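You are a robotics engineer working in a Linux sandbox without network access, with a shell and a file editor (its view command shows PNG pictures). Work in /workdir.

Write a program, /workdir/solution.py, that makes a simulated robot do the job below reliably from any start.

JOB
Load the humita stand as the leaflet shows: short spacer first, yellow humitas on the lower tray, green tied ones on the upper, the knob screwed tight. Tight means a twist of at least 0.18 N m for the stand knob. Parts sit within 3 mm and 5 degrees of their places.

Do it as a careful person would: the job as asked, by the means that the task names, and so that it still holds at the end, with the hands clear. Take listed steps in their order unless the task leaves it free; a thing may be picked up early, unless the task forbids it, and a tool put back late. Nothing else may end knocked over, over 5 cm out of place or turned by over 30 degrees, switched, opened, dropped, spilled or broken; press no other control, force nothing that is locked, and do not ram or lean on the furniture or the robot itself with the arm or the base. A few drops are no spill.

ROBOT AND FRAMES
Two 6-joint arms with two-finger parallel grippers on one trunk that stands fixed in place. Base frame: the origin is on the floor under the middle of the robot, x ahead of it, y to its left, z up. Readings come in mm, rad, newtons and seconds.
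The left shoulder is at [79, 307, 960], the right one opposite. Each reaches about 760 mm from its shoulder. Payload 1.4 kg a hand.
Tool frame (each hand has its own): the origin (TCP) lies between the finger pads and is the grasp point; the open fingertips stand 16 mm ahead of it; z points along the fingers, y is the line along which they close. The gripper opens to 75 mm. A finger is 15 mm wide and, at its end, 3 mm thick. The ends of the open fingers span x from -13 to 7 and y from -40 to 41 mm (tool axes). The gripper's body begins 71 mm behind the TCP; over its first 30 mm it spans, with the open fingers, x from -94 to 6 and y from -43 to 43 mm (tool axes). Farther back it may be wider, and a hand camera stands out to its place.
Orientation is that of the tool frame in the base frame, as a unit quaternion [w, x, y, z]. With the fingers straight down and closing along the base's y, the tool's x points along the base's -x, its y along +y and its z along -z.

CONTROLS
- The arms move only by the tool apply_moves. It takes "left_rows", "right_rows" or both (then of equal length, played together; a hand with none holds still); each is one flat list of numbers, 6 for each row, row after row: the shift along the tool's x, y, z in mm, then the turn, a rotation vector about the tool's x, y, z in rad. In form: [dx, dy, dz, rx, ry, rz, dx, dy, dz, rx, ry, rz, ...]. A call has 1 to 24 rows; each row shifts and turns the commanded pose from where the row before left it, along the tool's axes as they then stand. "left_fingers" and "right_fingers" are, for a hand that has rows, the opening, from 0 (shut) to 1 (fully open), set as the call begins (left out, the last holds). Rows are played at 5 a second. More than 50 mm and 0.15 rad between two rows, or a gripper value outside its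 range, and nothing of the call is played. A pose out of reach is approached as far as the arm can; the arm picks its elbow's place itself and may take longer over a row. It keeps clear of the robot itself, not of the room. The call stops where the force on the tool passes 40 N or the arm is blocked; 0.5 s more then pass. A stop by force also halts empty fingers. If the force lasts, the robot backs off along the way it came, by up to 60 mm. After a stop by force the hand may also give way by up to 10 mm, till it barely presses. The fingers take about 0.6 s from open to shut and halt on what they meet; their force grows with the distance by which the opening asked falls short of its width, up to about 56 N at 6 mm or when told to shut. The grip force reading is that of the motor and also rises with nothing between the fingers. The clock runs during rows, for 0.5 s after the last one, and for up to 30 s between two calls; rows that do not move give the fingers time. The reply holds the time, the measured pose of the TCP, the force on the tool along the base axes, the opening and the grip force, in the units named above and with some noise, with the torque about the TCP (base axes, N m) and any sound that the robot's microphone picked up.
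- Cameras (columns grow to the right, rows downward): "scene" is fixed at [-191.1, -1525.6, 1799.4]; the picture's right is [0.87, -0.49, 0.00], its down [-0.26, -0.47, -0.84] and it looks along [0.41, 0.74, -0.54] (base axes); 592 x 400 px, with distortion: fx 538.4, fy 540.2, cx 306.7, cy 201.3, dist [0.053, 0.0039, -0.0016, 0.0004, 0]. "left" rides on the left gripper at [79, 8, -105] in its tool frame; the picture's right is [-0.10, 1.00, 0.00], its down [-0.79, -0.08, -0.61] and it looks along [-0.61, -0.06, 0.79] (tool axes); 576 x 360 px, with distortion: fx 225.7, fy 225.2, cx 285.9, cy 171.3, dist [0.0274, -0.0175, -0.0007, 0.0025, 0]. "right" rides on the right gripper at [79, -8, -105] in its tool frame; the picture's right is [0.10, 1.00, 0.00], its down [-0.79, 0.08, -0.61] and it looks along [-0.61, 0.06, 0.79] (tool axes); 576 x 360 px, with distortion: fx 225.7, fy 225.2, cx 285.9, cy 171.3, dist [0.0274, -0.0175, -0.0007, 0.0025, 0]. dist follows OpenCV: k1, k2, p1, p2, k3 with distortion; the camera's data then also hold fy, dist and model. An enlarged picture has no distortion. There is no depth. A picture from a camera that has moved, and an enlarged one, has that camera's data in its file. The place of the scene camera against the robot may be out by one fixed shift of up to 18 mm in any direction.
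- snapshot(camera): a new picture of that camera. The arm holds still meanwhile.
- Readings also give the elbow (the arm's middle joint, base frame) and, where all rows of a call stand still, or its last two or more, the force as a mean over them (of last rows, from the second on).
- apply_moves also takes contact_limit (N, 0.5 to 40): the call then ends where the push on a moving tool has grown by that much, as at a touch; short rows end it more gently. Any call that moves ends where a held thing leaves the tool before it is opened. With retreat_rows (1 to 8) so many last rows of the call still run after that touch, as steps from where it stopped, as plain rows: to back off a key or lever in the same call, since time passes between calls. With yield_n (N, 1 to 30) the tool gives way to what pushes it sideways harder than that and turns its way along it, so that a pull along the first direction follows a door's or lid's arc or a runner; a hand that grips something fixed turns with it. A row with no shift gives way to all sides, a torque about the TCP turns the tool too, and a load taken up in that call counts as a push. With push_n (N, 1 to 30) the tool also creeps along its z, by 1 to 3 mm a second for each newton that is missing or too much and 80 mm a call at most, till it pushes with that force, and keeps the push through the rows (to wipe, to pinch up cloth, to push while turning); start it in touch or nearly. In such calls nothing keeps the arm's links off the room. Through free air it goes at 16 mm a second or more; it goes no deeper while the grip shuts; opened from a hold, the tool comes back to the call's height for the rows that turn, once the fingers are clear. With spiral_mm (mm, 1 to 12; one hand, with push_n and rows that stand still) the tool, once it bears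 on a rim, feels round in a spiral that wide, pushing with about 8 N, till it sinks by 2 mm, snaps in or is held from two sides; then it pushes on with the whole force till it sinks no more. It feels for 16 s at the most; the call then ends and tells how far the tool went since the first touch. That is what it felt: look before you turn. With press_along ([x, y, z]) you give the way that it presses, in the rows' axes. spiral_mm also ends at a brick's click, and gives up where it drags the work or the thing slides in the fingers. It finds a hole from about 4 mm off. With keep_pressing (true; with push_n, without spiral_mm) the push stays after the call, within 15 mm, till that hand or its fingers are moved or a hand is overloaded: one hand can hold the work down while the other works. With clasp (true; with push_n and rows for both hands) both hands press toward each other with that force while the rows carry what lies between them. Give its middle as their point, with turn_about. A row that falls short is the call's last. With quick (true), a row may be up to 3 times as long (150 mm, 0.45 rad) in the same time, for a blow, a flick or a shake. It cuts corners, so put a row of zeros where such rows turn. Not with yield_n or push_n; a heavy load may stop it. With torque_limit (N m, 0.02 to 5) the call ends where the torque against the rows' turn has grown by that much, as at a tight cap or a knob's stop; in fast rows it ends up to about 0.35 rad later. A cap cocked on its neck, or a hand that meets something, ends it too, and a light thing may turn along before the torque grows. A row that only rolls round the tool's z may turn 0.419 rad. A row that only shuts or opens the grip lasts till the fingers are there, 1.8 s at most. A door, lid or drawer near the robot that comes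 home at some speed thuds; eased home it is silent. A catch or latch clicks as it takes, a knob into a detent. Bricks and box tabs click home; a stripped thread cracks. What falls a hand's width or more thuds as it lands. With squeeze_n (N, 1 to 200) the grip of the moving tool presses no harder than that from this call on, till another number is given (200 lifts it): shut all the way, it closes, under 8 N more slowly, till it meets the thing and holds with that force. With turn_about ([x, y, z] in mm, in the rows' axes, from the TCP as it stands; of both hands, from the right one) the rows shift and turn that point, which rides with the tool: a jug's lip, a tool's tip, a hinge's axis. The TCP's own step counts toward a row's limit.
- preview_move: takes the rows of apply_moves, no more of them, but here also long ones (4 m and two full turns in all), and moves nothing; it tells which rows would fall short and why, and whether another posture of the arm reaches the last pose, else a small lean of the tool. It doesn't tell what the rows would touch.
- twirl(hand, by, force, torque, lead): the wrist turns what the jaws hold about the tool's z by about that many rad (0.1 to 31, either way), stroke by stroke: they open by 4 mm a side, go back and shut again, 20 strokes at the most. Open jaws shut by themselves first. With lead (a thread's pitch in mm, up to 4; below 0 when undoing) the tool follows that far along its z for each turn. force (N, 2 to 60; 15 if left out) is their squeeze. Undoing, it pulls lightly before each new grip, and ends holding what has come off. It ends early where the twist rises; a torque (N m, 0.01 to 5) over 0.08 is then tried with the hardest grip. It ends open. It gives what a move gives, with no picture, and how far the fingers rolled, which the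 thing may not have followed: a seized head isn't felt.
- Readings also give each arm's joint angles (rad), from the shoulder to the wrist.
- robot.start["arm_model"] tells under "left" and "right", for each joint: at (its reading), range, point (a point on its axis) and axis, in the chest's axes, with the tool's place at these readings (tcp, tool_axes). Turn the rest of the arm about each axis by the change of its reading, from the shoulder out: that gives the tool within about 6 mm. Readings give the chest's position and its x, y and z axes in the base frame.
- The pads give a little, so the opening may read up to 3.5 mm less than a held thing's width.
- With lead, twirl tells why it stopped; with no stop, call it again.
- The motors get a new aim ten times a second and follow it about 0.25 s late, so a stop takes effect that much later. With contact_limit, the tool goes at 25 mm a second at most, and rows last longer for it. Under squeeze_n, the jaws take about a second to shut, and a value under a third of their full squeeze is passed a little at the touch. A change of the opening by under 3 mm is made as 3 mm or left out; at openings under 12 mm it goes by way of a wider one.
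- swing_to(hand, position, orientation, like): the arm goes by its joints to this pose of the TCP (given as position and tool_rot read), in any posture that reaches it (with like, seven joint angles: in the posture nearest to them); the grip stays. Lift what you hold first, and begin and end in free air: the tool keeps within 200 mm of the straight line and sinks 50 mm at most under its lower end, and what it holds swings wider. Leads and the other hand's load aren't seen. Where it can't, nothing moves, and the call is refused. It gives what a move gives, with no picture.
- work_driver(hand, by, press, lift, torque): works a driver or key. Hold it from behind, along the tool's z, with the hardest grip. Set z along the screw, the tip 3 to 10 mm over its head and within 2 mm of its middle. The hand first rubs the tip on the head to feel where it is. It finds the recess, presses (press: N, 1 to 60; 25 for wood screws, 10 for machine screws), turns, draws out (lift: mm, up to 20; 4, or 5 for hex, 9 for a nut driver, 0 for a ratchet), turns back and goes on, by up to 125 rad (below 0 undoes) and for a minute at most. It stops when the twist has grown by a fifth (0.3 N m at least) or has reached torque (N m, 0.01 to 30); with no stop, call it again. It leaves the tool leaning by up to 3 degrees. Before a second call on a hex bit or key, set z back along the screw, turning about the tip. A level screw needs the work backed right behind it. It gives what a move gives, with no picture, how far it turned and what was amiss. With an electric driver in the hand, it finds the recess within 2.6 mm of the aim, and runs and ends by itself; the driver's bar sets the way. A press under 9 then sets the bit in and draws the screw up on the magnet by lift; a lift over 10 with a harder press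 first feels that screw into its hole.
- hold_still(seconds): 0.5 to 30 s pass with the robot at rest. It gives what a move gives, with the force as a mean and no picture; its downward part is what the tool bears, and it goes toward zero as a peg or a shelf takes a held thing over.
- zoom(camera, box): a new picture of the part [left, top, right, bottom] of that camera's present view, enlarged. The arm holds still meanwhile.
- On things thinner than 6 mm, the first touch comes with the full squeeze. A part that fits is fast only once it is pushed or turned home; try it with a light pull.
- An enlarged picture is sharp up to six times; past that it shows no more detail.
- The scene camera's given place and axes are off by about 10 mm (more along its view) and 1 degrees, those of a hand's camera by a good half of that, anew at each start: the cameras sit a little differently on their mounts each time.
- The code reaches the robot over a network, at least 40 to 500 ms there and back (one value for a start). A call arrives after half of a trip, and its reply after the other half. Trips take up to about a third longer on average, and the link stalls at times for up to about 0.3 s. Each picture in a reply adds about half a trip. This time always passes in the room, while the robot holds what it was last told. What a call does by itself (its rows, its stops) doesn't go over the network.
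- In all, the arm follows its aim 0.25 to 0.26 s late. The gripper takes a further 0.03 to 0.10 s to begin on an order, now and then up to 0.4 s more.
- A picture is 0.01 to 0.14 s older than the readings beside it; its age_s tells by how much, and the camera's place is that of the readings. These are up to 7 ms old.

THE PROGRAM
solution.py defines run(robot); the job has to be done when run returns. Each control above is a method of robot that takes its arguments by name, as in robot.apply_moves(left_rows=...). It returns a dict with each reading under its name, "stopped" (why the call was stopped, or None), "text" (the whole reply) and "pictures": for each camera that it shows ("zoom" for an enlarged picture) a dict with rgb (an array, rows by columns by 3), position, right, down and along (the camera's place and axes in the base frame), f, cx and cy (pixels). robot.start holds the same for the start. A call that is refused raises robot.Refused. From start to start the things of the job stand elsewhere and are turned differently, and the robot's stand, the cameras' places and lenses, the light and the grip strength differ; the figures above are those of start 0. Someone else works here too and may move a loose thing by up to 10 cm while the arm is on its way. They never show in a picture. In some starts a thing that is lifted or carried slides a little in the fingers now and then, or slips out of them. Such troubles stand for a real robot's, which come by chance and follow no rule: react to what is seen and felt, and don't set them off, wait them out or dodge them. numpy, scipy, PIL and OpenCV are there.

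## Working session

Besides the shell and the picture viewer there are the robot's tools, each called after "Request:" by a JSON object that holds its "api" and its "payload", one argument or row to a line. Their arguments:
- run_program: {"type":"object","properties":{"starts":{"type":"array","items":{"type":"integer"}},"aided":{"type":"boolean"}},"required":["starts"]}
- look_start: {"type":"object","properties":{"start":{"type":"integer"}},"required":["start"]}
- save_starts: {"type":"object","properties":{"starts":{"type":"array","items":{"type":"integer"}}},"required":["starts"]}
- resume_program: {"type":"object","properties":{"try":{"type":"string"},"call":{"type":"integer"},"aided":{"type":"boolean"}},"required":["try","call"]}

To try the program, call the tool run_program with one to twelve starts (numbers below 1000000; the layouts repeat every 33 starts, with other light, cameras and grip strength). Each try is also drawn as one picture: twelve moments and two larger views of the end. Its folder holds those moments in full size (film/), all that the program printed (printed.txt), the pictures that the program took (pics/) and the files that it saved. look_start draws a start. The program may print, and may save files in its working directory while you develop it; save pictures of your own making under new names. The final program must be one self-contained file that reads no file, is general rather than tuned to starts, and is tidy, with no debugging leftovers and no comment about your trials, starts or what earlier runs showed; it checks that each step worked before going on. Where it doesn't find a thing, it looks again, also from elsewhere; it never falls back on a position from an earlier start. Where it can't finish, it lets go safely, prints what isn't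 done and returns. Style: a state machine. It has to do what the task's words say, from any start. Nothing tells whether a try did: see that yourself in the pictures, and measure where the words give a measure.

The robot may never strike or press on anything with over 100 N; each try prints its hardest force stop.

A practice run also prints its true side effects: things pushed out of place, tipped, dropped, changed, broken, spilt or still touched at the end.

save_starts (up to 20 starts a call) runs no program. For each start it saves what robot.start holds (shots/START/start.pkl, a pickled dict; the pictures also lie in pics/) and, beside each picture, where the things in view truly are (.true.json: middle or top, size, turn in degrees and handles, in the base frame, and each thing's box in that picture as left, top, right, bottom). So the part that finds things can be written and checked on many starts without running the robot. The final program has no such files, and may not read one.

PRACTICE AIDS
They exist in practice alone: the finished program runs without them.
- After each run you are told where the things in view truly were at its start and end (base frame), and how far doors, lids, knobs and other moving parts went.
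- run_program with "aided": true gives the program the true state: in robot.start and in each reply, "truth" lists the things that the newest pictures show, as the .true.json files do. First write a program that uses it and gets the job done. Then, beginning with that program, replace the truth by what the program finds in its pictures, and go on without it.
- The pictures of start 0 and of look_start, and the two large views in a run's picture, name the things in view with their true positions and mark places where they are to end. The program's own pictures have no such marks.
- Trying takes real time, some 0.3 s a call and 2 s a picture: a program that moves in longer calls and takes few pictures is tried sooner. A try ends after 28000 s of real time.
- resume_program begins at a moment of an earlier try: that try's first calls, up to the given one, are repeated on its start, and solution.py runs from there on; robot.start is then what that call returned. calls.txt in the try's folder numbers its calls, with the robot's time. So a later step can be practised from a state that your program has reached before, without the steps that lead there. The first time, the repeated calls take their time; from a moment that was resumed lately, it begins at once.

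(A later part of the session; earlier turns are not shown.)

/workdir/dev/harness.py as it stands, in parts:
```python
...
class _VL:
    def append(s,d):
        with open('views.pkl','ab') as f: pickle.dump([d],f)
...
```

Request:
{"api": "run_program", "payload": {
  "starts": [141,142,143,144,146,147,148,149,150,151,152,153],
  "aided": false
}}

```text
start 141: the program ran to its end; ended at 1352 s after 796 calls; force stops 0; side effects: none; picture: runs/046_start141/film.png
truly, at the start (base frame, mm): steamer stand foot middle [603.0, -173.0, 813.0], turned -80.0 degrees; short spacer middle [548.0, -35.0, 751.0], turned -87.0 degrees; steamer tray middle [587.0, 165.0, 755.0], turned -100.0 degrees; cheese humita middle [364.0, -14.0, 758.0], turned 3.0 degrees; cheese humita middle [363.0, 64.0, 758.0], turned -4.0 degrees; cheese humita middle [363.0, 142.0, 758.0], turned 2.0 degrees; cheese humita middle [355.0, 331.0, 752.0], turned 93.0 degrees; long spacer middle [491.0, -141.0, 758.0], turned -12.0 degrees; steamer tray middle [598.0, -402.0, 755.0], turned -176.0 degrees; sweet humita middle [406.0, -207.0, 758.0], turned -74.0 degrees; sweet humita middle [366.0, -334.0, 758.0], turned 0.0 degrees; sweet humita middle [328.0, -458.0, 758.0], turned -56.0 degrees; sweet humita middle [401.0, -575.0, 752.0], turned 41.0 degrees; stand knob middle [462.0, -67.0, 756.0], turned 47.0 degrees; cheese humita board middle [363.0, 103.0, 743.0], turned -90.0 degrees; sweet humita board middle [369.0, -373.0, 743.0], turned -86.0 degrees
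truly, at the end (base frame, mm): steamer stand foot middle [477.0, -165.0, 813.0], turned -116.0 degrees; short spacer middle [476.0, -165.0, 765.0], turned -97.0 degrees; steamer tray middle [477.0, -165.0, 857.0], turned -116.0 degrees; cheese humita middle [542.0, -199.0, 791.0], turned 64.0 degrees; cheese humita middle [509.0, -99.0, 791.0], turned -26.0 degrees; cheese humita middle [444.0, -233.0, 791.0], turned -26.0 degrees; cheese humita middle [411.0, -132.0, 791.0], turned -117.0 degrees; steamer tray middle [477.0, -165.0, 791.0], turned -116.0 degrees; sweet humita middle [509.0, -99.0, 857.0], turned -25.0 degrees; sweet humita middle [445.0, -232.0, 857.0], turned -25.0 degrees; sweet humita middle [543.0, -197.0, 857.0], turned 64.0 degrees; sweet humita middle [410.0, -132.0, 857.0], turned 64.0 degrees; stand knob middle [477.0, -165.0, 888.0], turned 141.0 degrees; sweet humita board middle [369.0, -373.0, 743.0], turned -86.0 degrees; cheese humita board middle [363.0, 103.0, 743.0], turned -90.0 degrees

start 142: the program ran to its end; ended at 1502 s after 786 calls; force stops 0; side effects: none; picture: runs/046_start142/film.png
truly, at the start (base frame, mm): steamer stand foot middle [588.0, -37.0, 813.0], turned 40.0 degrees; short spacer middle [277.0, 64.0, 751.0], turned -133.0 degrees; steamer tray middle [572.0, 350.0, 755.0], turned -80.0 degrees; cheese humita middle [410.0, 125.0, 757.0], turned 154.0 degrees; cheese humita middle [335.0, 234.0, 758.0], turned 21.0 degrees; cheese humita middle [362.0, 334.0, 758.0], turned 2.0 degrees; cheese humita middle [358.0, 439.0, 758.0], turned 140.0 degrees; long spacer middle [301.0, 15.0, 758.0], turned -12.0 degrees; steamer tray middle [606.0, -323.0, 755.0], turned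 -173.0 degrees; sweet humita middle [365.0, -106.0, 758.0], turned 2.0 degrees; sweet humita middle [364.0, -184.0, 758.0], turned -5.0 degrees; sweet humita middle [321.0, -271.0, 758.0], turned -137.0 degrees; sweet humita middle [308.0, -396.0, 757.0], turned -86.0 degrees; stand knob middle [371.0, -13.0, 756.0], turned -12.0 degrees; cheese humita board middle [362.0, 295.0, 743.0], turned -90.0 degrees; sweet humita board middle [364.0, -223.0, 743.0], turned -91.0 degrees
truly, at the end (base frame, mm): steamer stand foot middle [482.0, 93.0, 813.0], turned 50.0 degrees; short spacer middle [483.0, 92.0, 765.0], turned -98.0 degrees; steamer tray middle [482.0, 93.0, 857.0], turned -131.0 degrees; cheese humita middle [432.0, 36.0, 791.0], turned 139.0 degrees; cheese humita middle [538.0, 44.0, 791.0], turned 49.0 degrees; cheese humita middle [531.0, 148.0, 791.0], turned -40.0 degrees; cheese humita middle [425.0, 140.0, 791.0], turned -133.0 degrees; long spacer middle [482.0, 93.0, 824.0], turned 21.0 degrees; steamer tray middle [482.0, 93.0, 791.0], turned -130.0 degrees; sweet humita middle [538.0, 46.0, 857.0], turned 49.0 degrees; sweet humita middle [532.0, 150.0, 857.0], turned -37.0 degrees; sweet humita middle [434.0, 37.0, 857.0], turned -41.0 degrees; sweet humita middle [425.0, 143.0, 857.0], turned 46.0 degrees; stand knob middle [482.0, 93.0, 888.0], turned 3.0 degrees; cheese humita board middle [362.0, 295.0, 743.0], turned -90.0 degrees; sweet humita board middle [364.0, -223.0, 743.0], turned -91.0 degrees

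start 143: the program ran to its end; ended at 2033 s after 1134 calls; force stops 0; side effects: none; picture: runs/046_start143/film.png
truly, at the start (base frame, mm): steamer stand foot middle [571.0, 50.0, 813.0], turned -84.0 degrees; short spacer middle [349.0, 88.0, 751.0], turned 168.0 degrees; steamer tray middle [528.0, 442.0, 755.0], turned 2.0 degrees; cheese humita middle [277.0, 106.0, 756.0], turned -119.0 degrees; cheese humita middle [327.0, 260.0, 758.0], turned -4.0 degrees; cheese humita middle [507.0, 233.0, 752.0], turned -141.0 degrees; cheese humita middle [331.0, 445.0, 758.0], turned 77.0 degrees; long spacer middle [267.0, 21.0, 758.0], turned 121.0 degrees; steamer tray middle [543.0, -346.0, 755.0], turned -92.0 degrees; sweet humita middle [413.0, -81.0, 752.0], turned -89.0 degrees; sweet humita middle [305.0, -162.0, 758.0], turned 65.0 degrees; sweet humita middle [529.0, -94.0, 752.0], turned 176.0 degrees; sweet humita middle [322.0, -420.0, 752.0], turned 19.0 degrees; stand knob middle [416.0, 113.0, 756.0], turned -97.0 degrees; cheese humita board middle [327.0, 299.0, 743.0], turned -90.0 degrees; sweet humita board middle [305.0, -177.0, 743.0], turned -88.0 degrees
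truly, at the end (base frame, mm): steamer stand foot middle [437.0, -44.0, 813.0], turned -97.0 degrees; short spacer middle [437.0, -45.0, 765.0], turned 167.0 degrees; steamer tray middle [437.0, -44.0, 791.0], turned -97.0 degrees; cheese humita middle [509.0, -52.0, 791.0], turned -96.0 degrees; cheese humita middle [445.0, 29.0, 791.0], turned -7.0 degrees; cheese humita middle [364.0, -36.0, 791.0], turned 83.0 degrees; cheese humita middle [428.0, -117.0, 791.0], turned -7.0 degrees; long spacer middle [438.0, -44.0, 824.0], turned 100.0 degrees; steamer tray middle [437.0, -44.0, 857.0], turned -7.0 degrees; sweet humita middle [428.0, -117.0, 857.0], turned 173.0 degrees; sweet humita middle [364.0, -34.0, 857.0], turned 83.0 degrees; sweet humita middle [512.0, -53.0, 857.0], turned -97.0 degrees; sweet humita middle [448.0, 31.0, 857.0], turned -7.0 degrees; stand knob middle [437.0, -44.0, 888.0], turned -11.0 degrees; cheese humita board middle [327.0, 299.0, 743.0], turned -90.0 degrees; sweet humita board middle [305.0, -177.0, 743.0], turned -88.0 degrees
Trouble: the foot is not where it was
Trouble: the yellow humita is not in the hand
Trouble: the yellow humita is not in the hand

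start 144: the program ran to its end; ended at 1242 s after 728 calls; force stops 0; side effects: none; picture: runs/046_start144/film.png
truly, at the start (base frame, mm): steamer stand foot middle [499.0, -88.0, 813.0], turned -73.0 degrees; short spacer middle [645.0, -40.0, 751.0], turned 169.0 degrees; steamer tray middle [542.0, 214.0, 755.0], turned -90.0 degrees; cheese humita middle [310.0, 14.0, 757.0], turned 173.0 degrees; cheese humita middle [283.0, 117.0, 758.0], turned 138.0 degrees; cheese humita middle [292.0, 223.0, 758.0], turned 1.0 degrees; cheese humita middle [292.0, 336.0, 758.0], turned -61.0 degrees; long spacer middle [330.0, -121.0, 758.0], turned -127.0 degrees; steamer tray middle [555.0, -456.0, 755.0], turned -94.0 degrees; sweet humita middle [294.0, -226.0, 758.0], turned 146.0 degrees; sweet humita middle [314.0, -320.0, 758.0], turned -5.0 degrees; sweet humita middle [353.0, -407.0, 758.0], turned -52.0 degrees; sweet humita middle [295.0, -587.0, 752.0], turned 62.0 degrees; stand knob middle [453.0, -219.0, 756.0], turned 120.0 degrees; sweet humita board middle [313.0, -359.0, 743.0], turned -91.0 degrees; cheese humita board middle [292.0, 184.0, 743.0], turned -91.0 degrees
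truly, at the end (base frame, mm): steamer stand foot middle [483.0, -27.0, 813.0], turned -95.0 degrees; short spacer middle [484.0, -27.0, 765.0], turned 177.0 degrees; steamer tray middle [483.0, -26.0, 791.0], turned -95.0 degrees; cheese humita middle [476.0, -100.0, 791.0], turned 177.0 degrees; cheese humita middle [556.0, -32.0, 791.0], turned 85.0 degrees; cheese humita middle [408.0, -20.0, 791.0], turned -95.0 degrees; cheese humita middle [488.0, 48.0, 791.0], turned -4.0 degrees; long spacer middle [484.0, -26.0, 824.0], turned -133.0 degrees; steamer tray middle [483.0, -27.0, 857.0], turned -5.0 degrees; sweet humita middle [408.0, -19.0, 857.0], turned -95.0 degrees; sweet humita middle [475.0, -101.0, 857.0], turned -5.0 degrees; sweet humita middle [556.0, -33.0, 857.0], turned 85.0 degrees; sweet humita middle [490.0, 48.0, 857.0], turned 175.0 degrees; stand knob middle [483.0, -27.0, 888.0], turned -152.0 degrees; sweet humita board middle [313.0, -359.0, 743.0], turned -91.0 degrees; cheese humita board middle [292.0, 184.0, 743.0], turned -91.0 degrees

start 146: the program ran to its end; ended at 1489 s after 848 calls; force stops 0; side effects: none; picture: runs/046_start146/film.png
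truly, at the start (base frame, mm): steamer stand foot middle [544.0, -39.0, 813.0], turned 44.0 degrees; short spacer middle [577.0, 118.0, 751.0], turned -109.0 degrees; steamer tray middle [579.0, 373.0, 755.0], turned -1.0 degrees; cheese humita middle [401.0, 115.0, 758.0], turned -93.0 degrees; cheese humita middle [359.0, 231.0, 758.0], turned 0.0 degrees; cheese humita middle [487.0, 147.0, 752.0], turned -86.0 degrees; cheese humita middle [329.0, 401.0, 758.0], turned 85.0 degrees; long spacer middle [325.0, 62.0, 758.0], turned 134.0 degrees; steamer tray middle [577.0, -329.0, 755.0], turned -78.0 degrees; sweet humita middle [349.0, -106.0, 758.0], turned -130.0 degrees; sweet humita middle [361.0, -195.0, 758.0], turned -5.0 degrees; sweet humita middle [339.0, -284.0, 758.0], turned -158.0 degrees; sweet humita middle [303.0, -411.0, 757.0], turned 80.0 degrees; stand knob middle [381.0, -14.0, 756.0], turned -86.0 degrees; sweet humita board middle [360.0, -234.0, 743.0], turned -91.0 degrees; cheese humita board middle [356.0, 270.0, 743.0], turned -86.0 degrees
truly, at the end (base frame, mm): steamer stand foot middle [522.0, -69.0, 813.0], turned -14.0 degrees; steamer tray middle [521.0, -69.0, 791.0], turned -14.0 degrees; cheese humita middle [593.0, -88.0, 791.0], turned -105.0 degrees; cheese humita middle [540.0, 2.0, 791.0], turned -14.0 degrees; cheese humita middle [504.0, -142.0, 791.0], turned -14.0 degrees; cheese humita middle [450.0, -52.0, 791.0], turned -104.0 degrees; long spacer middle [522.0, -69.0, 824.0], turned 102.0 degrees; steamer tray middle [521.0, -69.0, 857.0], turned -104.0 degrees; sweet humita middle [593.0, -88.0, 857.0], turned -105.0 degrees; sweet humita middle [540.0, 3.0, 857.0], turned -14.0 degrees; sweet humita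 middle [502.0, -141.0, 857.0], turned 166.0 degrees; sweet humita middle [448.0, -50.0, 857.0], turned -104.0 degrees; stand knob middle [522.0, -69.0, 888.0], turned -74.0 degrees; cheese humita board middle [356.0, 270.0, 743.0], turned -86.0 degrees; sweet humita board middle [360.0, -234.0, 743.0], turned -91.0 degrees
Trouble: the foot is not where it was

start 147: the program ran to its end; ended at 2169 s after 1004 calls; force stops 0; side effects: none; picture: runs/046_start147/film.png
truly, at the start (base frame, mm): steamer stand foot middle [720.0, -47.0, 813.0], turned 162.0 degrees; short spacer middle [595.0, -62.0, 751.0], turned -130.0 degrees; steamer tray middle [716.0, 381.0, 755.0], turned -176.0 degrees; cheese humita middle [649.0, 131.0, 752.0], turned 120.0 degrees; cheese humita middle [451.0, 227.0, 758.0], turned -5.0 degrees; cheese humita middle [498.0, 336.0, 758.0], turned 151.0 degrees; cheese humita middle [437.0, 445.0, 756.0], turned -157.0 degrees; long spacer middle [473.0, -50.0, 758.0], turned -119.0 degrees; steamer tray middle [698.0, -315.0, 755.0], turned -93.0 degrees; sweet humita middle [485.0, 114.0, 758.0], turned -15.0 degrees; sweet humita middle [439.0, -139.0, 758.0], turned 87.0 degrees; sweet humita middle [534.0, -502.0, 752.0], turned -168.0 degrees; sweet humita middle [488.0, -327.0, 758.0], turned -97.0 degrees; stand knob middle [514.0, 23.0, 756.0], turned -137.0 degrees; cheese humita board middle [452.0, 266.0, 743.0], turned -91.0 degrees; sweet humita board middle [462.0, -245.0, 743.0], turned -90.0 degrees
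truly, at the end (base frame, mm): steamer stand foot middle [450.0, 25.0, 813.0], turned -87.0 degrees; steamer tray middle [450.0, 26.0, 857.0], turned 93.0 degrees; cheese humita middle [376.0, 23.0, 791.0], turned 93.0 degrees; cheese humita middle [454.0, -50.0, 791.0], turned 3.0 degrees; cheese humita middle [447.0, 100.0, 791.0], turned -177.0 degrees; cheese humita middle [523.0, 29.0, 791.0], turned 93.0 degrees; long spacer middle [450.0, 26.0, 824.0], turned -114.0 degrees; steamer tray middle [450.0, 26.0, 791.0], turned -87.0 degrees; sweet humita middle [525.0, 30.0, 857.0], turned -87.0 degrees; sweet humita middle [454.0, -48.0, 857.0], turned 3.0 degrees; sweet humita middle [447.0, 99.0, 857.0], turned -177.0 degrees; sweet humita middle [376.0, 23.0, 857.0], turned -87.0 degrees; stand knob middle [450.0, 25.0, 888.0], turned -29.0 degrees; cheese humita board middle [452.0, 266.0, 743.0], turned -91.0 degrees; sweet humita board middle [462.0, -247.0, 743.0], turned -90.0 degrees
Trouble: the rod is not where it was

start 148: the program ran to its end; ended at 1582 s after 804 calls; force stops 0; side effects: none; picture: runs/046_start148/film.png
truly, at the start (base frame, mm): steamer stand foot middle [559.0, -135.0, 813.0], turned -87.0 degrees; short spacer middle [475.0, 13.0, 751.0], turned 101.0 degrees; steamer tray middle [600.0, 288.0, 755.0], turned -82.0 degrees; cheese humita middle [638.0, -6.0, 752.0], turned 176.0 degrees; cheese humita middle [379.0, 132.0, 758.0], turned -1.0 degrees; cheese humita middle [375.0, 210.0, 758.0], turned 5.0 degrees; cheese humita middle [340.0, 340.0, 757.0], turned 172.0 degrees; long spacer middle [573.0, 62.0, 758.0], turned -48.0 degrees; steamer tray middle [601.0, -349.0, 755.0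], turned -90.0 degrees; sweet humita middle [327.0, -56.0, 752.0], turned 4.0 degrees; sweet humita middle [367.0, -329.0, 758.0], turned -1.0 degrees; sweet humita middle [369.0, -544.0, 756.0], turned -155.0 degrees; sweet humita middle [411.0, -196.0, 757.0], turned 14.0 degrees; stand knob middle [410.0, -121.0, 756.0], turned -11.0 degrees; sweet humita board middle [369.0, -368.0, 743.0], turned -87.0 degrees; cheese humita board middle [377.0, 171.0, 743.0], turned -87.0 degrees
truly, at the end (base frame, mm): steamer stand foot middle [364.0, -82.0, 813.0], turned -98.0 degrees; short spacer middle [364.0, -82.0, 765.0], turned 61.0 degrees; steamer tray middle [363.0, -82.0, 791.0], turned -98.0 degrees; cheese humita middle [289.0, -70.0, 791.0], turned 82.0 degrees; cheese humita middle [437.0, -93.0, 791.0], turned 82.0 degrees; cheese humita middle [353.0, -154.0, 791.0], turned -8.0 degrees; cheese humita middle [372.0, -9.0, 791.0], turned 171.0 degrees; long spacer middle [363.0, -82.0, 824.0], turned -69.0 degrees; steamer tray middle [363.0, -82.0, 857.0], turned -8.0 degrees; sweet humita middle [373.0, -8.0, 857.0], turned -8.0 degrees; sweet humita middle [437.0, -93.0, 857.0], turned 81.0 degrees; sweet humita middle [289.0, -72.0, 857.0], turned -98.0 degrees; sweet humita middle [352.0, -156.0, 857.0], turned -8.0 degrees; stand knob middle [364.0, -82.0, 888.0], turned 72.0 degrees; sweet humita board middle [369.0, -368.0, 743.0], turned -87.0 degrees; cheese humita board middle [377.0, 171.0, 743.0], turned -87.0 degrees
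Trouble: the green humita is not where it was

start 149: the program ran to its end; ended at 2625 s after 1694 calls; force stops 0; side effects: none; picture: runs/046_start149/film.png
truly, at the start (base frame, mm): steamer stand foot middle [614.0, -135.0, 813.0], turned -95.0 degrees; short spacer middle [496.0, -194.0, 751.0], turned 35.0 degrees; steamer tray middle [627.0, 156.0, 755.0], turned -89.0 degrees; cheese humita middle [480.0, -56.0, 757.0], turned 95.0 degrees; cheese humita middle [380.0, 6.0, 758.0], turned 110.0 degrees; cheese humita middle [416.0, 119.0, 758.0], turned 3.0 degrees; cheese humita middle [431.0, 232.0, 758.0], turned -84.0 degrees; long spacer middle [437.0, -200.0, 758.0], turned 119.0 degrees; steamer tray middle [633.0, -463.0, 755.0], turned -100.0 degrees; sweet humita middle [401.0, -295.0, 758.0], turned 175.0 degrees; sweet humita middle [414.0, -360.0, 758.0], turned -6.0 degrees; sweet humita middle [379.0, -494.0, 758.0], turned -105.0 degrees; sweet humita middle [446.0, -538.0, 758.0], turned 93.0 degrees; stand knob middle [533.0, -256.0, 756.0], turned 165.0 degrees; cheese humita board middle [416.0, 80.0, 743.0], turned -89.0 degrees; sweet humita board middle [412.0, -399.0, 743.0], turned -92.0 degrees
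truly, at the end (base frame, mm): steamer stand foot middle [553.0, -84.0, 813.0], turned -108.0 degrees; steamer tray middle [553.0, -84.0, 791.0], turned -107.0 degrees; cheese humita middle [533.0, -154.0, 791.0], turned -16.0 degrees; cheese humita middle [574.0, -12.0, 791.0], turned 163.0 degrees; cheese humita middle [624.0, -104.0, 791.0], turned 73.0 degrees; cheese humita middle [484.0, -61.0, 791.0], turned -107.0 degrees; long spacer middle [553.0, -83.0, 824.0], turned 134.0 degrees; steamer tray middle [553.0, -84.0, 857.0], turned -17.0 degrees; sweet humita middle [576.0, -15.0, 857.0], turned 161.0 degrees; sweet humita middle [627.0, -105.0, 857.0], turned 71.0 degrees; sweet humita middle [484.0, -61.0, 857.0], turned 73.0 degrees; sweet humita middle [533.0, -155.0, 857.0], turned 162.0 degrees; stand knob middle [553.0, -84.0, 888.0], turned 177.0 degrees; sweet humita board middle [412.0, -399.0, 743.0], turned -92.0 degrees

start 150: the program ran to its end; ended at 1601 s after 884 calls; force stops 0; side effects: none; picture: runs/046_start150/film.png
truly, at the start (base frame, mm): steamer stand foot middle [661.0, 26.0, 813.0], turned -105.0 degrees; short spacer middle [545.0, 79.0, 751.0], turned 163.0 degrees; steamer tray middle [657.0, 300.0, 755.0], turned -88.0 degrees; cheese humita middle [405.0, 48.0, 758.0], turned -114.0 degrees; cheese humita middle [412.0, 156.0, 758.0], turned -4.0 degrees; cheese humita middle [369.0, 221.0, 758.0], turned 174.0 degrees; cheese humita middle [356.0, 342.0, 758.0], turned 116.0 degrees; long spacer middle [490.0, -46.0, 758.0], turned 39.0 degrees; steamer tray middle [633.0, -403.0, 755.0], turned 0.0 degrees; sweet humita middle [369.0, -155.0, 758.0], turned -170.0 degrees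; sweet humita middle [413.0, -271.0, 758.0], turned -4.0 degrees; sweet humita middle [418.0, -357.0, 758.0], turned -162.0 degrees; sweet humita middle [404.0, -460.0, 758.0], turned 178.0 degrees; stand knob middle [660.0, -145.0, 756.0], turned -169.0 degrees; cheese humita board middle [412.0, 195.0, 743.0], turned -90.0 degrees; sweet humita board middle [413.0, -310.0, 743.0], turned -90.0 degrees
truly, at the end (base frame, mm): steamer stand foot middle [525.0, -64.0, 813.0], turned -104.0 degrees; short spacer middle [525.0, -63.0, 765.0], turned 143.0 degrees; steamer tray middle [525.0, -64.0, 791.0], turned -103.0 degrees; cheese humita middle [452.0, -47.0, 791.0], turned -104.0 degrees; cheese humita middle [596.0, -82.0, 791.0], turned 77.0 degrees; cheese humita middle [541.0, 8.0, 791.0], turned 166.0 degrees; cheese humita middle [505.0, -136.0, 791.0], turned 165.0 degrees; steamer tray middle [525.0, -63.0, 857.0], turned 76.0 degrees; sweet humita middle [542.0, 7.0, 857.0], turned 165.0 degrees; sweet humita middle [597.0, -81.0, 857.0], turned 76.0 degrees; sweet humita middle [452.0, -44.0, 857.0], turned -104.0 degrees; sweet humita middle [507.0, -136.0, 857.0], turned 166.0 degrees; stand knob middle [525.0, -64.0, 888.0], turned -123.0 degrees; sweet humita board middle [413.0, -310.0, 743.0], turned -90.0 degrees; cheese humita board middle [412.0, 195.0, 743.0], turned -90.0 degrees

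start 151: the program ran to its end; ended at 1847 s after 963 calls; force stops 0; side effects: none; picture: runs/046_start151/film.png
truly, at the start (base frame, mm): steamer stand foot middle [740.0, -196.0, 813.0], turned -12.0 degrees; short spacer middle [452.0, -203.0, 751.0], turned 163.0 degrees; steamer tray middle [691.0, 180.0, 755.0], turned -85.0 degrees; cheese humita middle [536.0, -133.0, 752.0], turned 97.0 degrees; cheese humita middle [420.0, 110.0, 758.0], turned 96.0 degrees; cheese humita middle [500.0, 345.0, 752.0], turned -4.0 degrees; cheese humita middle [460.0, 224.0, 758.0], turned 1.0 degrees; long spacer middle [455.0, -151.0, 758.0], turned 103.0 degrees; steamer tray middle [660.0, -435.0, 755.0], turned -90.0 degrees; sweet humita middle [585.0, -229.0, 752.0], turned 179.0 degrees; sweet humita middle [444.0, -343.0, 758.0], turned -171.0 degrees; sweet humita middle [436.0, -448.0, 758.0], turned 101.0 degrees; sweet humita middle [463.0, -588.0, 756.0], turned -150.0 degrees; stand knob middle [647.0, -48.0, 756.0], turned 109.0 degrees; sweet humita board middle [465.0, -401.0, 743.0], turned -91.0 degrees; cheese humita board middle [466.0, 107.0, 743.0], turned -87.0 degrees
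truly, at the end (base frame, mm): steamer stand foot middle [445.0, -148.0, 813.0], turned -22.0 degrees; steamer tray middle [445.0, -148.0, 791.0], turned -113.0 degrees; cheese humita middle [415.0, -217.0, 791.0], turned -23.0 degrees; cheese humita middle [512.0, -177.0, 791.0], turned 67.0 degrees; cheese humita middle [376.0, -118.0, 791.0], turned -114.0 degrees; cheese humita middle [473.0, -79.0, 791.0], turned -24.0 degrees; long spacer middle [445.0, -147.0, 824.0], turned 129.0 degrees; steamer tray middle [445.0, -148.0, 857.0], turned -22.0 degrees; sweet humita middle [376.0, -120.0, 857.0], turned -112.0 degrees; sweet humita middle [513.0, -176.0, 857.0], turned -112.0 degrees; sweet humita middle [473.0, -79.0, 857.0], turned 158.0 degrees; sweet humita middle [416.0, -216.0, 857.0], turned 158.0 degrees; stand knob middle [445.0, -148.0, 888.0], turned 125.0 degrees; sweet humita board middle [465.0, -401.0, 743.0], turned -91.0 degrees
Trouble: the short spacer is not in the hand
Trouble: the short spacer is not on its seat
Trouble: the short spacer is not in the hand

start 152: the program ran to its end; ended at 1557 s after 947 calls; force stops 0; side effects: none; picture: runs/046_start152/film.png
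truly, at the start (base frame, mm): steamer stand foot middle [664.0, 67.0, 813.0], turned 105.0 degrees; short spacer middle [514.0, 83.0, 751.0], turned -147.0 degrees; steamer tray middle [626.0, 307.0, 755.0], turned 175.0 degrees; cheese humita middle [370.0, 146.0, 758.0], turned 32.0 degrees; cheese humita middle [376.0, 256.0, 758.0], turned -160.0 degrees; cheese humita middle [406.0, 327.0, 758.0], turned 3.0 degrees; cheese humita middle [345.0, 421.0, 756.0], turned -89.0 degrees; long spacer middle [635.0, -60.0, 758.0], turned 71.0 degrees; steamer tray middle [649.0, -281.0, 755.0], turned -86.0 degrees; sweet humita middle [488.0, -18.0, 756.0], turned 6.0 degrees; sweet humita middle [429.0, -138.0, 758.0], turned 35.0 degrees; sweet humita middle [383.0, -250.0, 758.0], turned 75.0 degrees; sweet humita middle [358.0, -367.0, 757.0], turned -89.0 degrees; stand knob middle [378.0, 60.0, 756.0], turned 170.0 degrees; cheese humita board middle [407.0, 288.0, 743.0], turned -89.0 degrees; sweet humita board middle [412.0, -195.0, 743.0], turned -90.0 degrees
truly, at the end (base frame, mm): steamer stand foot middle [531.0, 87.0, 813.0], turned 107.0 degrees; short spacer middle [530.0, 88.0, 765.0], turned -141.0 degrees; steamer tray middle [530.0, 87.0, 791.0], turned -164.0 degrees; cheese humita middle [600.0, 109.0, 791.0], turned -75.0 degrees; cheese humita middle [510.0, 159.0, 791.0], turned -165.0 degrees; cheese humita middle [459.0, 68.0, 791.0], turned -75.0 degrees; cheese humita middle [552.0, 15.0, 791.0], turned -164.0 degrees; steamer tray middle [530.0, 87.0, 857.0], turned -74.0 degrees; sweet humita middle [601.0, 108.0, 857.0], turned -75.0 degrees; sweet humita middle [550.0, 15.0, 857.0], turned 16.0 degrees; sweet humita middle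 [511.0, 159.0, 857.0], turned -164.0 degrees; sweet humita middle [458.0, 67.0, 857.0], turned 107.0 degrees; stand knob middle [531.0, 87.0, 888.0], turned 180.0 degrees; cheese humita board middle [407.0, 288.0, 743.0], turned -89.0 degrees; sweet humita board middle [413.0, -195.0, 743.0], turned -90.0 degrees
Trouble: the hand does not get to the green humita
Trouble: the green humita is not in the hand

start 153: the program ran to its end; ended at 1564 s after 770 calls; force stops 0; side effects: none; picture: runs/046_start153/film.png
truly, at the start (base frame, mm): steamer stand foot middle [533.0, 20.0, 813.0], turned 169.0 degrees; short spacer middle [442.0, -132.0, 751.0], turned 121.0 degrees; steamer tray middle [604.0, 290.0, 755.0], turned 148.0 degrees; cheese humita middle [527.0, -193.0, 752.0], turned -64.0 degrees; cheese humita middle [349.0, 15.0, 758.0], turned -1.0 degrees; cheese humita middle [325.0, 193.0, 758.0], turned 87.0 degrees; cheese humita middle [343.0, 308.0, 758.0], turned -129.0 degrees; long spacer middle [311.0, -69.0, 758.0], turned -107.0 degrees; steamer tray middle [568.0, -477.0, 755.0], turned 0.0 degrees; sweet humita middle [345.0, -212.0, 758.0], turned 175.0 degrees; sweet humita middle [315.0, -579.0, 752.0], turned -88.0 degrees; sweet humita middle [335.0, -332.0, 758.0], turned -157.0 degrees; sweet humita middle [378.0, -437.0, 758.0], turned 97.0 degrees; stand knob middle [625.0, -182.0, 756.0], turned 161.0 degrees; cheese humita board middle [366.0, 142.0, 743.0], turned -89.0 degrees; sweet humita board middle [364.0, -338.0, 743.0], turned -93.0 degrees
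truly, at the end (base frame, mm): steamer stand foot middle [497.0, 28.0, 813.0], turned -175.0 degrees; short spacer middle [498.0, 28.0, 765.0], turned 143.0 degrees; steamer tray middle [498.0, 29.0, 791.0], turned -175.0 degrees; cheese humita middle [422.0, 22.0, 791.0], turned 94.0 degrees; cheese humita middle [503.0, -46.0, 791.0], turned 5.0 degrees; cheese humita middle [492.0, 102.0, 791.0], turned -175.0 degrees; cheese humita middle [570.0, 36.0, 791.0], turned 94.0 degrees; long spacer middle [498.0, 28.0, 824.0], turned -72.0 degrees; steamer tray middle [497.0, 28.0, 857.0], turned 95.0 degrees; sweet humita middle [571.0, 34.0, 857.0], turned 95.0 degrees; sweet humita middle [490.0, 101.0, 857.0], turned 5.0 degrees; sweet humita middle [503.0, -46.0, 857.0], turned -176.0 degrees; sweet humita middle [422.0, 23.0, 857.0], turned -85.0 degrees; stand knob middle [497.0, 28.0, 888.0], turned -149.0 degrees; sweet humita board middle [364.0, -338.0, 743.0], turned -93.0 degrees; cheese humita board middle [366.0, 142.0, 743.0], turned -89.0 degrees
```

```bash
cd /workdir; cat dev/judge.py; python dev/judge.py <<'EOF'
141 | 477 -165 -116 | 477 -165 -116 | 542 -199 64, 509 -99 -26, 444 -233 -26, 411 -132 -117 | 477 -165 -116 | 509 -99 -25, 445 -232 -25, 543 -197 64, 410 -132 64
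142 | 482 93 50 | 482 93 -130 | 432 36 139, 538 44 49, 531 148 -40, 425 140 -133 | 482 93 -131 | 538 46 49, 532 150 -37, 434 37 -41, 425 143 46
143 | 437 -44 -97 | 437 -44 -97 | 509 -52 -96, 445 29 -7, 364 -36 83, 428 -117 -7 | 437 -44 -7 | 428 -117 173, 364 -34 83, 512 -53 -97, 448 31 -7
144 | 483 -27 -95 | 483 -26 -95 | 476 -100 177, 556 -32 85, 408 -20 -95, 488 48 -4 | 483 -27 -5 | 408 -19 -95, 475 -101 -5, 556 -33 85, 490 48 175
146 | 522 -69 -14 | 521 -69 -14 | 593 -88 -105, 540 2 -14, 504 -142 -14, 450 -52 -104 | 521 -69 -104 | 593 -88 -105, 540 3 -14, 502 -141 166, 448 -50 -104
147 | 450 25 -87 | 450 26 -87 | 376 23 93, 454 -50 3, 447 100 -177, 523 29 93 | 450 26 93 | 525 30 -87, 454 -48 3, 447 99 -177, 376 23 -87
148 | 364 -82 -98 | 363 -82 -98 | 289 -70 82, 437 -93 82, 353 -154 -8, 372 -9 171 | 363 -82 -8 | 373 -8 -8, 437 -93 81, 289 -72 -98, 352 -156 -8
149 | 553 -84 -108 | 553 -84 -107 | 533 -154 -16, 574 -12 163, 624 -104 73, 484 -61 -107 | 553 -84 -17 | 576 -15 161, 627 -105 71, 484 -61 73, 533 -155 162
150 | 525 -64 -104 | 525 -64 -103 | 452 -47 -104, 596 -82 77, 541 8 166, 505 -136 165 | 525 -63 76 | 542 7 165, 597 -81 76, 452 -44 -104, 507 -136 166
151 | 445 -148 -22 | 445 -148 -113 | 415 -217 -23, 512 -177 67, 376 -118 -114, 473 -79 -24 | 445 -148 -22 | 376 -120 -112, 513 -176 -112, 473 -79 158, 416 -216 158
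152 | 531 87 107 | 530 87 -164 | 600 109 -75, 510 159 -165, 459 68 -75, 552 15 -164 | 530 87 -74 | 601 108 -75, 550 15 16, 511 159 -164, 458 67 107
153 | 497 28 -175 | 498 29 -175 | 422 22 94, 503 -46 5, 492 102 -175, 570 36 94 | 497 28 95 | 571 34 95, 490 101 5, 503 -46 -176, 422 23 -85
EOF
cmp solution.py dev/final_046.py && echo same; for s in 141 142 143 144 146 147 148 149 150 151 152 153; do echo "$s: $(cat runs/046_start$s/printed.txt | tr '\n' ';')"; done; tail -30 runs/046_start141/calls.txt | cut -c1-160; ls runs/046_start141 runs/046_start141/film
python - <<'EOF'
import cv2,numpy as np
ims=[]
for s in (141,142,143,144,146,147,148,149,150,151,152,153):
    import glob
    f=sorted(glob.glob(f'/workdir/runs/046_start{s}/film/*'))
    im=cv2.imread([x for x in f if x.endswith(('.png','.jpg'))][-1]); im=cv2.resize(im,(480,324)); cv2.putText(im,str(s),(5,20),0,.7,(0,255,255),2); ims.append(im)
cv2.imwrite('/workdir/dev/s.png',np.vstack([np.hstack(ims[i:i+3]) for i in range(0,12,3)]))
EOF
```

```text
"""stdin: name | foot x y yaw | tray x y yaw | 4 humitas ... | tray | 4 humitas"""
import sys,numpy as np
for l in sys.stdin:
    p=[x.strip() for x in l.split('|')]
    if len(p)<3: continue
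    F=np.array(p[1].split(),float); out=[]
    for tr,hs in((p[2],p[3]),(p[4],p[5])):
        T=np.array(tr.split(),float); H=np.array([h.split() for h in hs.split(',')],float); r=[]
        for G in(T,F):
            a=np.radians(G[2]+90*np.arange(4)); P=G[:2]+74.5*np.c_[np.cos(a),np.sin(a)]
            d=np.linalg.norm(H[:,None,:2]-P,axis=2); r.append((d.min(1),np.abs((H[:,2]-G[2]+45)%90-45)))
        out.append('dyaw %2d tray %s/%.0f foot max %.1f/%.0f'%((T[2]-F[2]+45)%90-45,np.round(r[0][0],1).tolist(),r[0][1].max(),r[1][0].max(),r[1][1].max()))
    print(p[0],' | '.join(out))
141 dyaw  0 tray [2.4, 1.2, 1.1, 1.0]/1 foot max 2.4/1 | dyaw  0 tray [1.2, 0.7, 1.2, 0.3]/1 foot max 1.2/1
142 dyaw  0 tray [2.1, 1.5, 2.4, 0.9]/3 foot max 2.4/3 | dyaw -1 tray [1.9, 1.4, 0.9, 1.4]/4 foot max 2.1/4
143 dyaw  0 tray [2.2, 1.4, 1.4, 0.9]/1 foot max 2.2/1 | dyaw  0 tray [0.9, 1.3, 1.1, 2.2]/0 foot max 2.2/0
144 dyaw  0 tray [0.6, 1.3, 0.9, 1.5]/2 foot max 1.9/2 | dyaw  0 tray [1.7, 1.5, 1.3, 0.9]/0 foot max 1.7/0
146 dyaw  0 tray [1.0, 1.6, 1.2, 1.6]/1 foot max 1.6/1 | dyaw  0 tray [1.0, 1.0, 1.0, 1.2]/1 foot max 2.0/1
147 dyaw  0 tray [1.0, 1.6, 1.0, 1.7]/0 foot max 1.9/0 | dyaw  0 tray [0.6, 0.4, 1.7, 1.0]/0 foot max 1.9/0
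148 dyaw  0 tray [1.6, 0.7, 1.8, 1.6]/1 foot max 2.5/1 | dyaw  0 tray [0.4, 0.7, 0.4, 0.7]/1 foot max 1.6/1
149 dyaw  1 tray [2.2, 1.1, 1.8, 2.6]/1 foot max 3.1/2 | dyaw  1 tray [2.6, 2.9, 2.6, 1.8]/2 foot max 3.7/1
150 dyaw  1 tray [0.5, 2.0, 1.0, 3.3]/2 foot max 2.0/1 | dyaw  0 tray [2.5, 0.3, 1.2, 0.7]/1 foot max 2.1/1
151 dyaw -1 tray [1.0, 1.6, 1.0, 1.2]/1 foot max 2.3/2 | dyaw  0 tray [0.1, 1.1, 0.1, 1.5]/0 foot max 1.5/0
152 dyaw -1 tray [2.2, 0.7, 1.7, 1.5]/1 foot max 2.9/2 | dyaw -1 tray [0.8, 0.7, 1.6, 0.7]/1 foot max 2.9/2
153 dyaw  0 tray [1.9, 1.7, 1.3, 2.3]/1 foot max 1.9/1 | dyaw  0 tray [0.5, 1.3, 0.5, 1.7]/1 foot max 1.7/1
same
141: 
142: 
143: Trouble: the foot is not where it was;Trouble: the yellow humita is not in the hand;Trouble: the yellow humita is not in the hand;
144: 
146: Trouble: the foot is not where it was;
147: Trouble: the rod is not where it was;
148: Trouble: the green humita is not where it was;
149: 
150: 
151: Trouble: the short spacer is not in the hand;Trouble: the short spacer is not on its seat;Trouble: the short spacer is not in the hand;
152: Trouble: the hand does not get to the green humita;Trouble: the green humita is not in the hand;
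153: 
767 1308.3 s apply_moves
768 1309.5 s apply_moves
769 1312.9 s apply_moves
770 1316.2 s apply_moves
771 1318.0 s apply_moves
772 1319.9 s apply_moves
773 1321.1 s apply_moves
774 1322.3 s apply_moves
775 1323.4 s apply_moves
776 1324.6 s apply_moves
777 1325.7 s apply_moves
778 1326.5 s apply_moves
779 1327.7 s apply_moves
780 1329.2 s apply_moves
781 1332.0 s apply_moves
782 1332.1 s zoom
783 1332.3 s zoom
784 1334.9 s apply_moves
785 1335.0 s zoom
786 1335.2 s zoom
787 1340.2 s apply_moves
788 1340.3 s zoom
789 1340.5 s zoom
790 1342.9 s apply_moves
791 1342.9 s zoom
792 1343.1 s zoom
793 1348.5 s apply_moves
794 1348.6 s zoom
795 1348.8 s zoom
796 1351.8 s apply_moves
runs/046_start141:
calls.txt
film
film.png
pics
printed.txt
solution.py

runs/046_start141/film:
00_0s.png
01_43s.png
02_85s.png
03_139s.png
04_234s.png
05_327s.png
06_451s.png
07_627s.png
08_862s.png
09_1010s.png
10_1188s.png
11_1352s.png
```

View /workdir/dev/s.png

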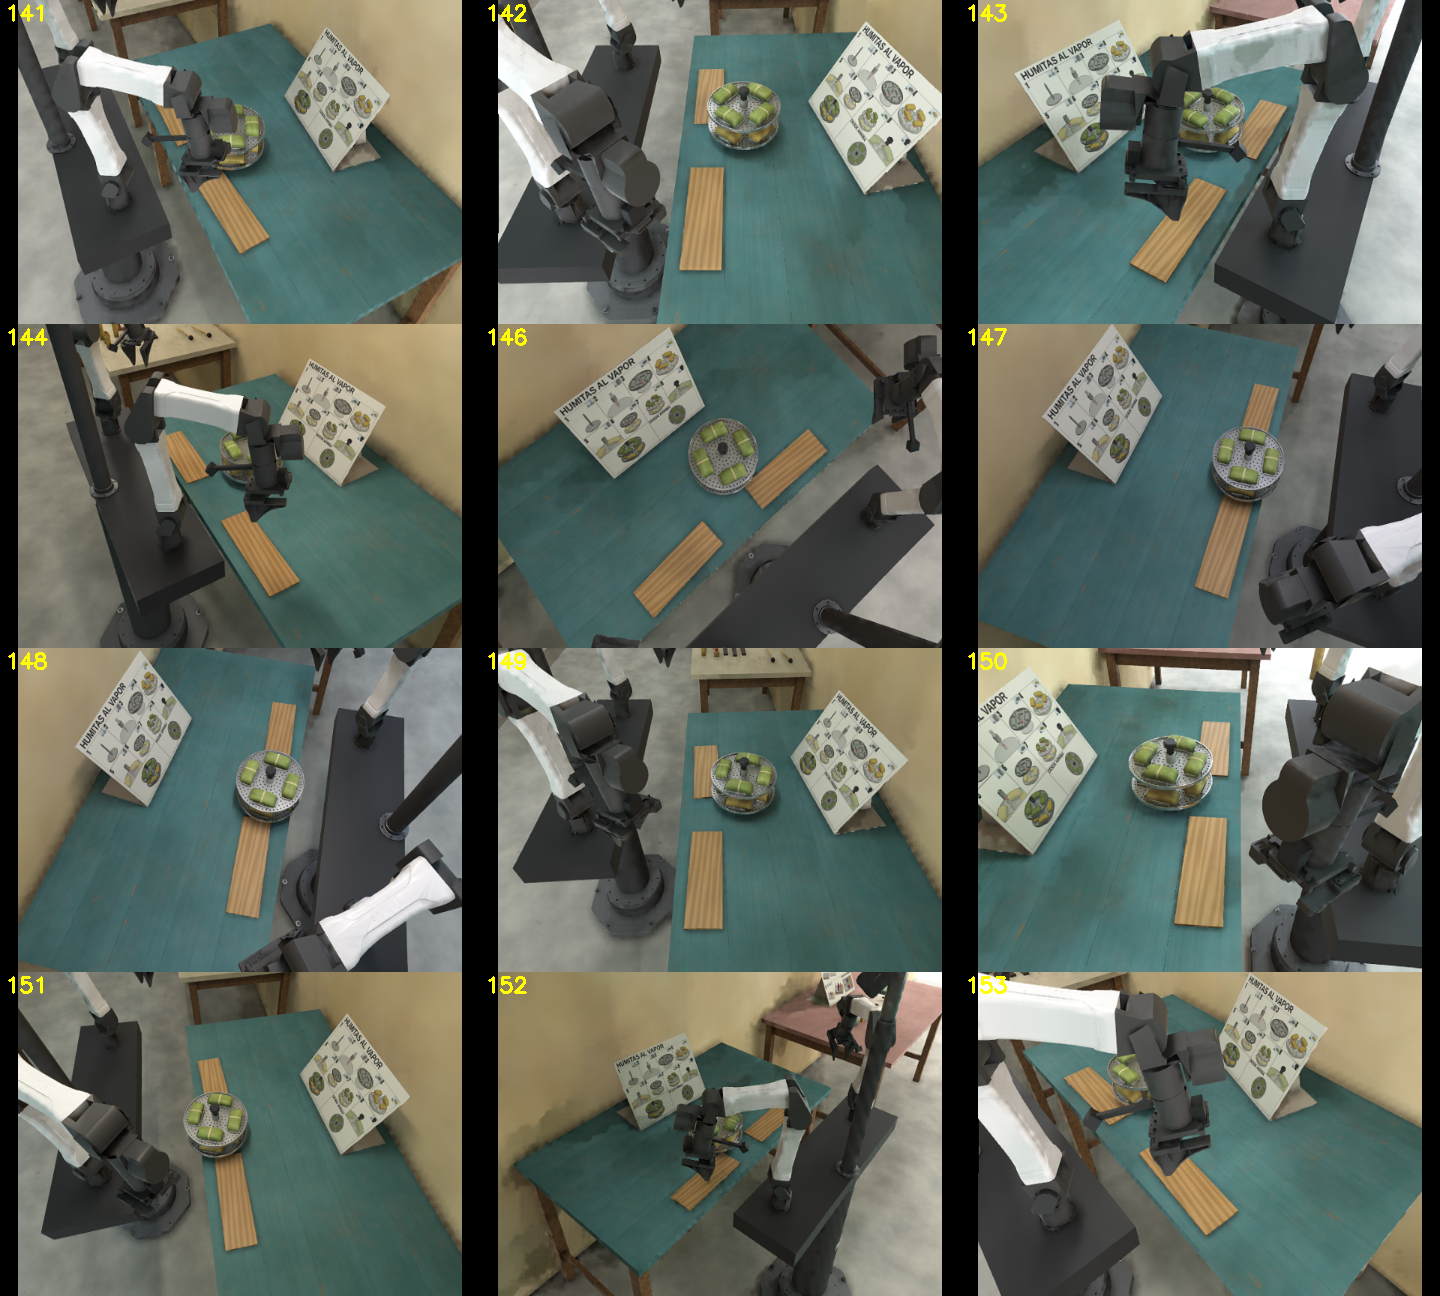

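```bash
cd /workdir; cmp solution.py dev/final_046.py && echo same; ls runs | tail -15; ls runs/046_start149 runs/046_start150; cat dev/judge.py
```

```text
same
043_start169
044_start169
045_start169
046_start141
046_start142
046_start143
046_start144
046_start146
046_start147
046_start148
046_start149
046_start150
046_start151
046_start152
046_start153
runs/046_start149:
calls.txt
film
film.png
pics
printed.txt
solution.py

runs/046_start150:
calls.txt
film
film.png
pics
printed.txt
solution.py
"""stdin: name | foot x y yaw | tray x y yaw | 4 humitas ... | tray | 4 humitas"""
import sys,numpy as np
for l in sys.stdin:
    p=[x.strip() for x in l.split('|')]
    if len(p)<3: continue
    F=np.array(p[1].split(),float); out=[]
    for tr,hs in((p[2],p[3]),(p[4],p[5])):
        T=np.array(tr.split(),float); H=np.array([h.split() for h in hs.split(',')],float); r=[]
        for G in(T,F):
            a=np.radians(G[2]+90*np.arange(4)); P=G[:2]+74.5*np.c_[np.cos(a),np.sin(a)]
            d=np.linalg.norm(H[:,None,:2]-P,axis=2); r.append((d.min(1),np.abs((H[:,2]-G[2]+45)%90-45)))
        out.append('dyaw %2d tray %s/%.0f foot max %.1f/%.0f'%((T[2]-F[2]+45)%90-45,np.round(r[0][0],1).tolist(),r[0][1].max(),r[1][0].max(),r[1][1].max()))
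    print(p[0],' | '.join(out))
```

```bash
cd /workdir; cat runs/046_start149/printed.txt | tail -60; echo ------; cat runs/046_start150/printed.txt | tail -60; ls runs/046_start149/pics | tail -20; ls runs/046_start150/pics | tail -20
```

```text
------
928_zoom.json
928_zoom.png
930_zoom.json
930_zoom.png
933_zoom.json
933_zoom.png
940_zoom.json
940_zoom.png
943_zoom.json
943_zoom.png
986_zoom.json
986_zoom.png
988_zoom.json
988_zoom.png
991_zoom.json
991_zoom.png
995_zoom.json
995_zoom.png
999_zoom.json
999_zoom.png
928_zoom.json
928_zoom.png
929_zoom.json
929_zoom.png
932_zoom.json
932_zoom.png
933_zoom.json
933_zoom.png
935_zoom.json
935_zoom.png
936_zoom.json
936_zoom.png
938_zoom.json
938_zoom.png
939_zoom.json
939_zoom.png
941_zoom.json
941_zoom.png
942_zoom.json
942_zoom.png
```

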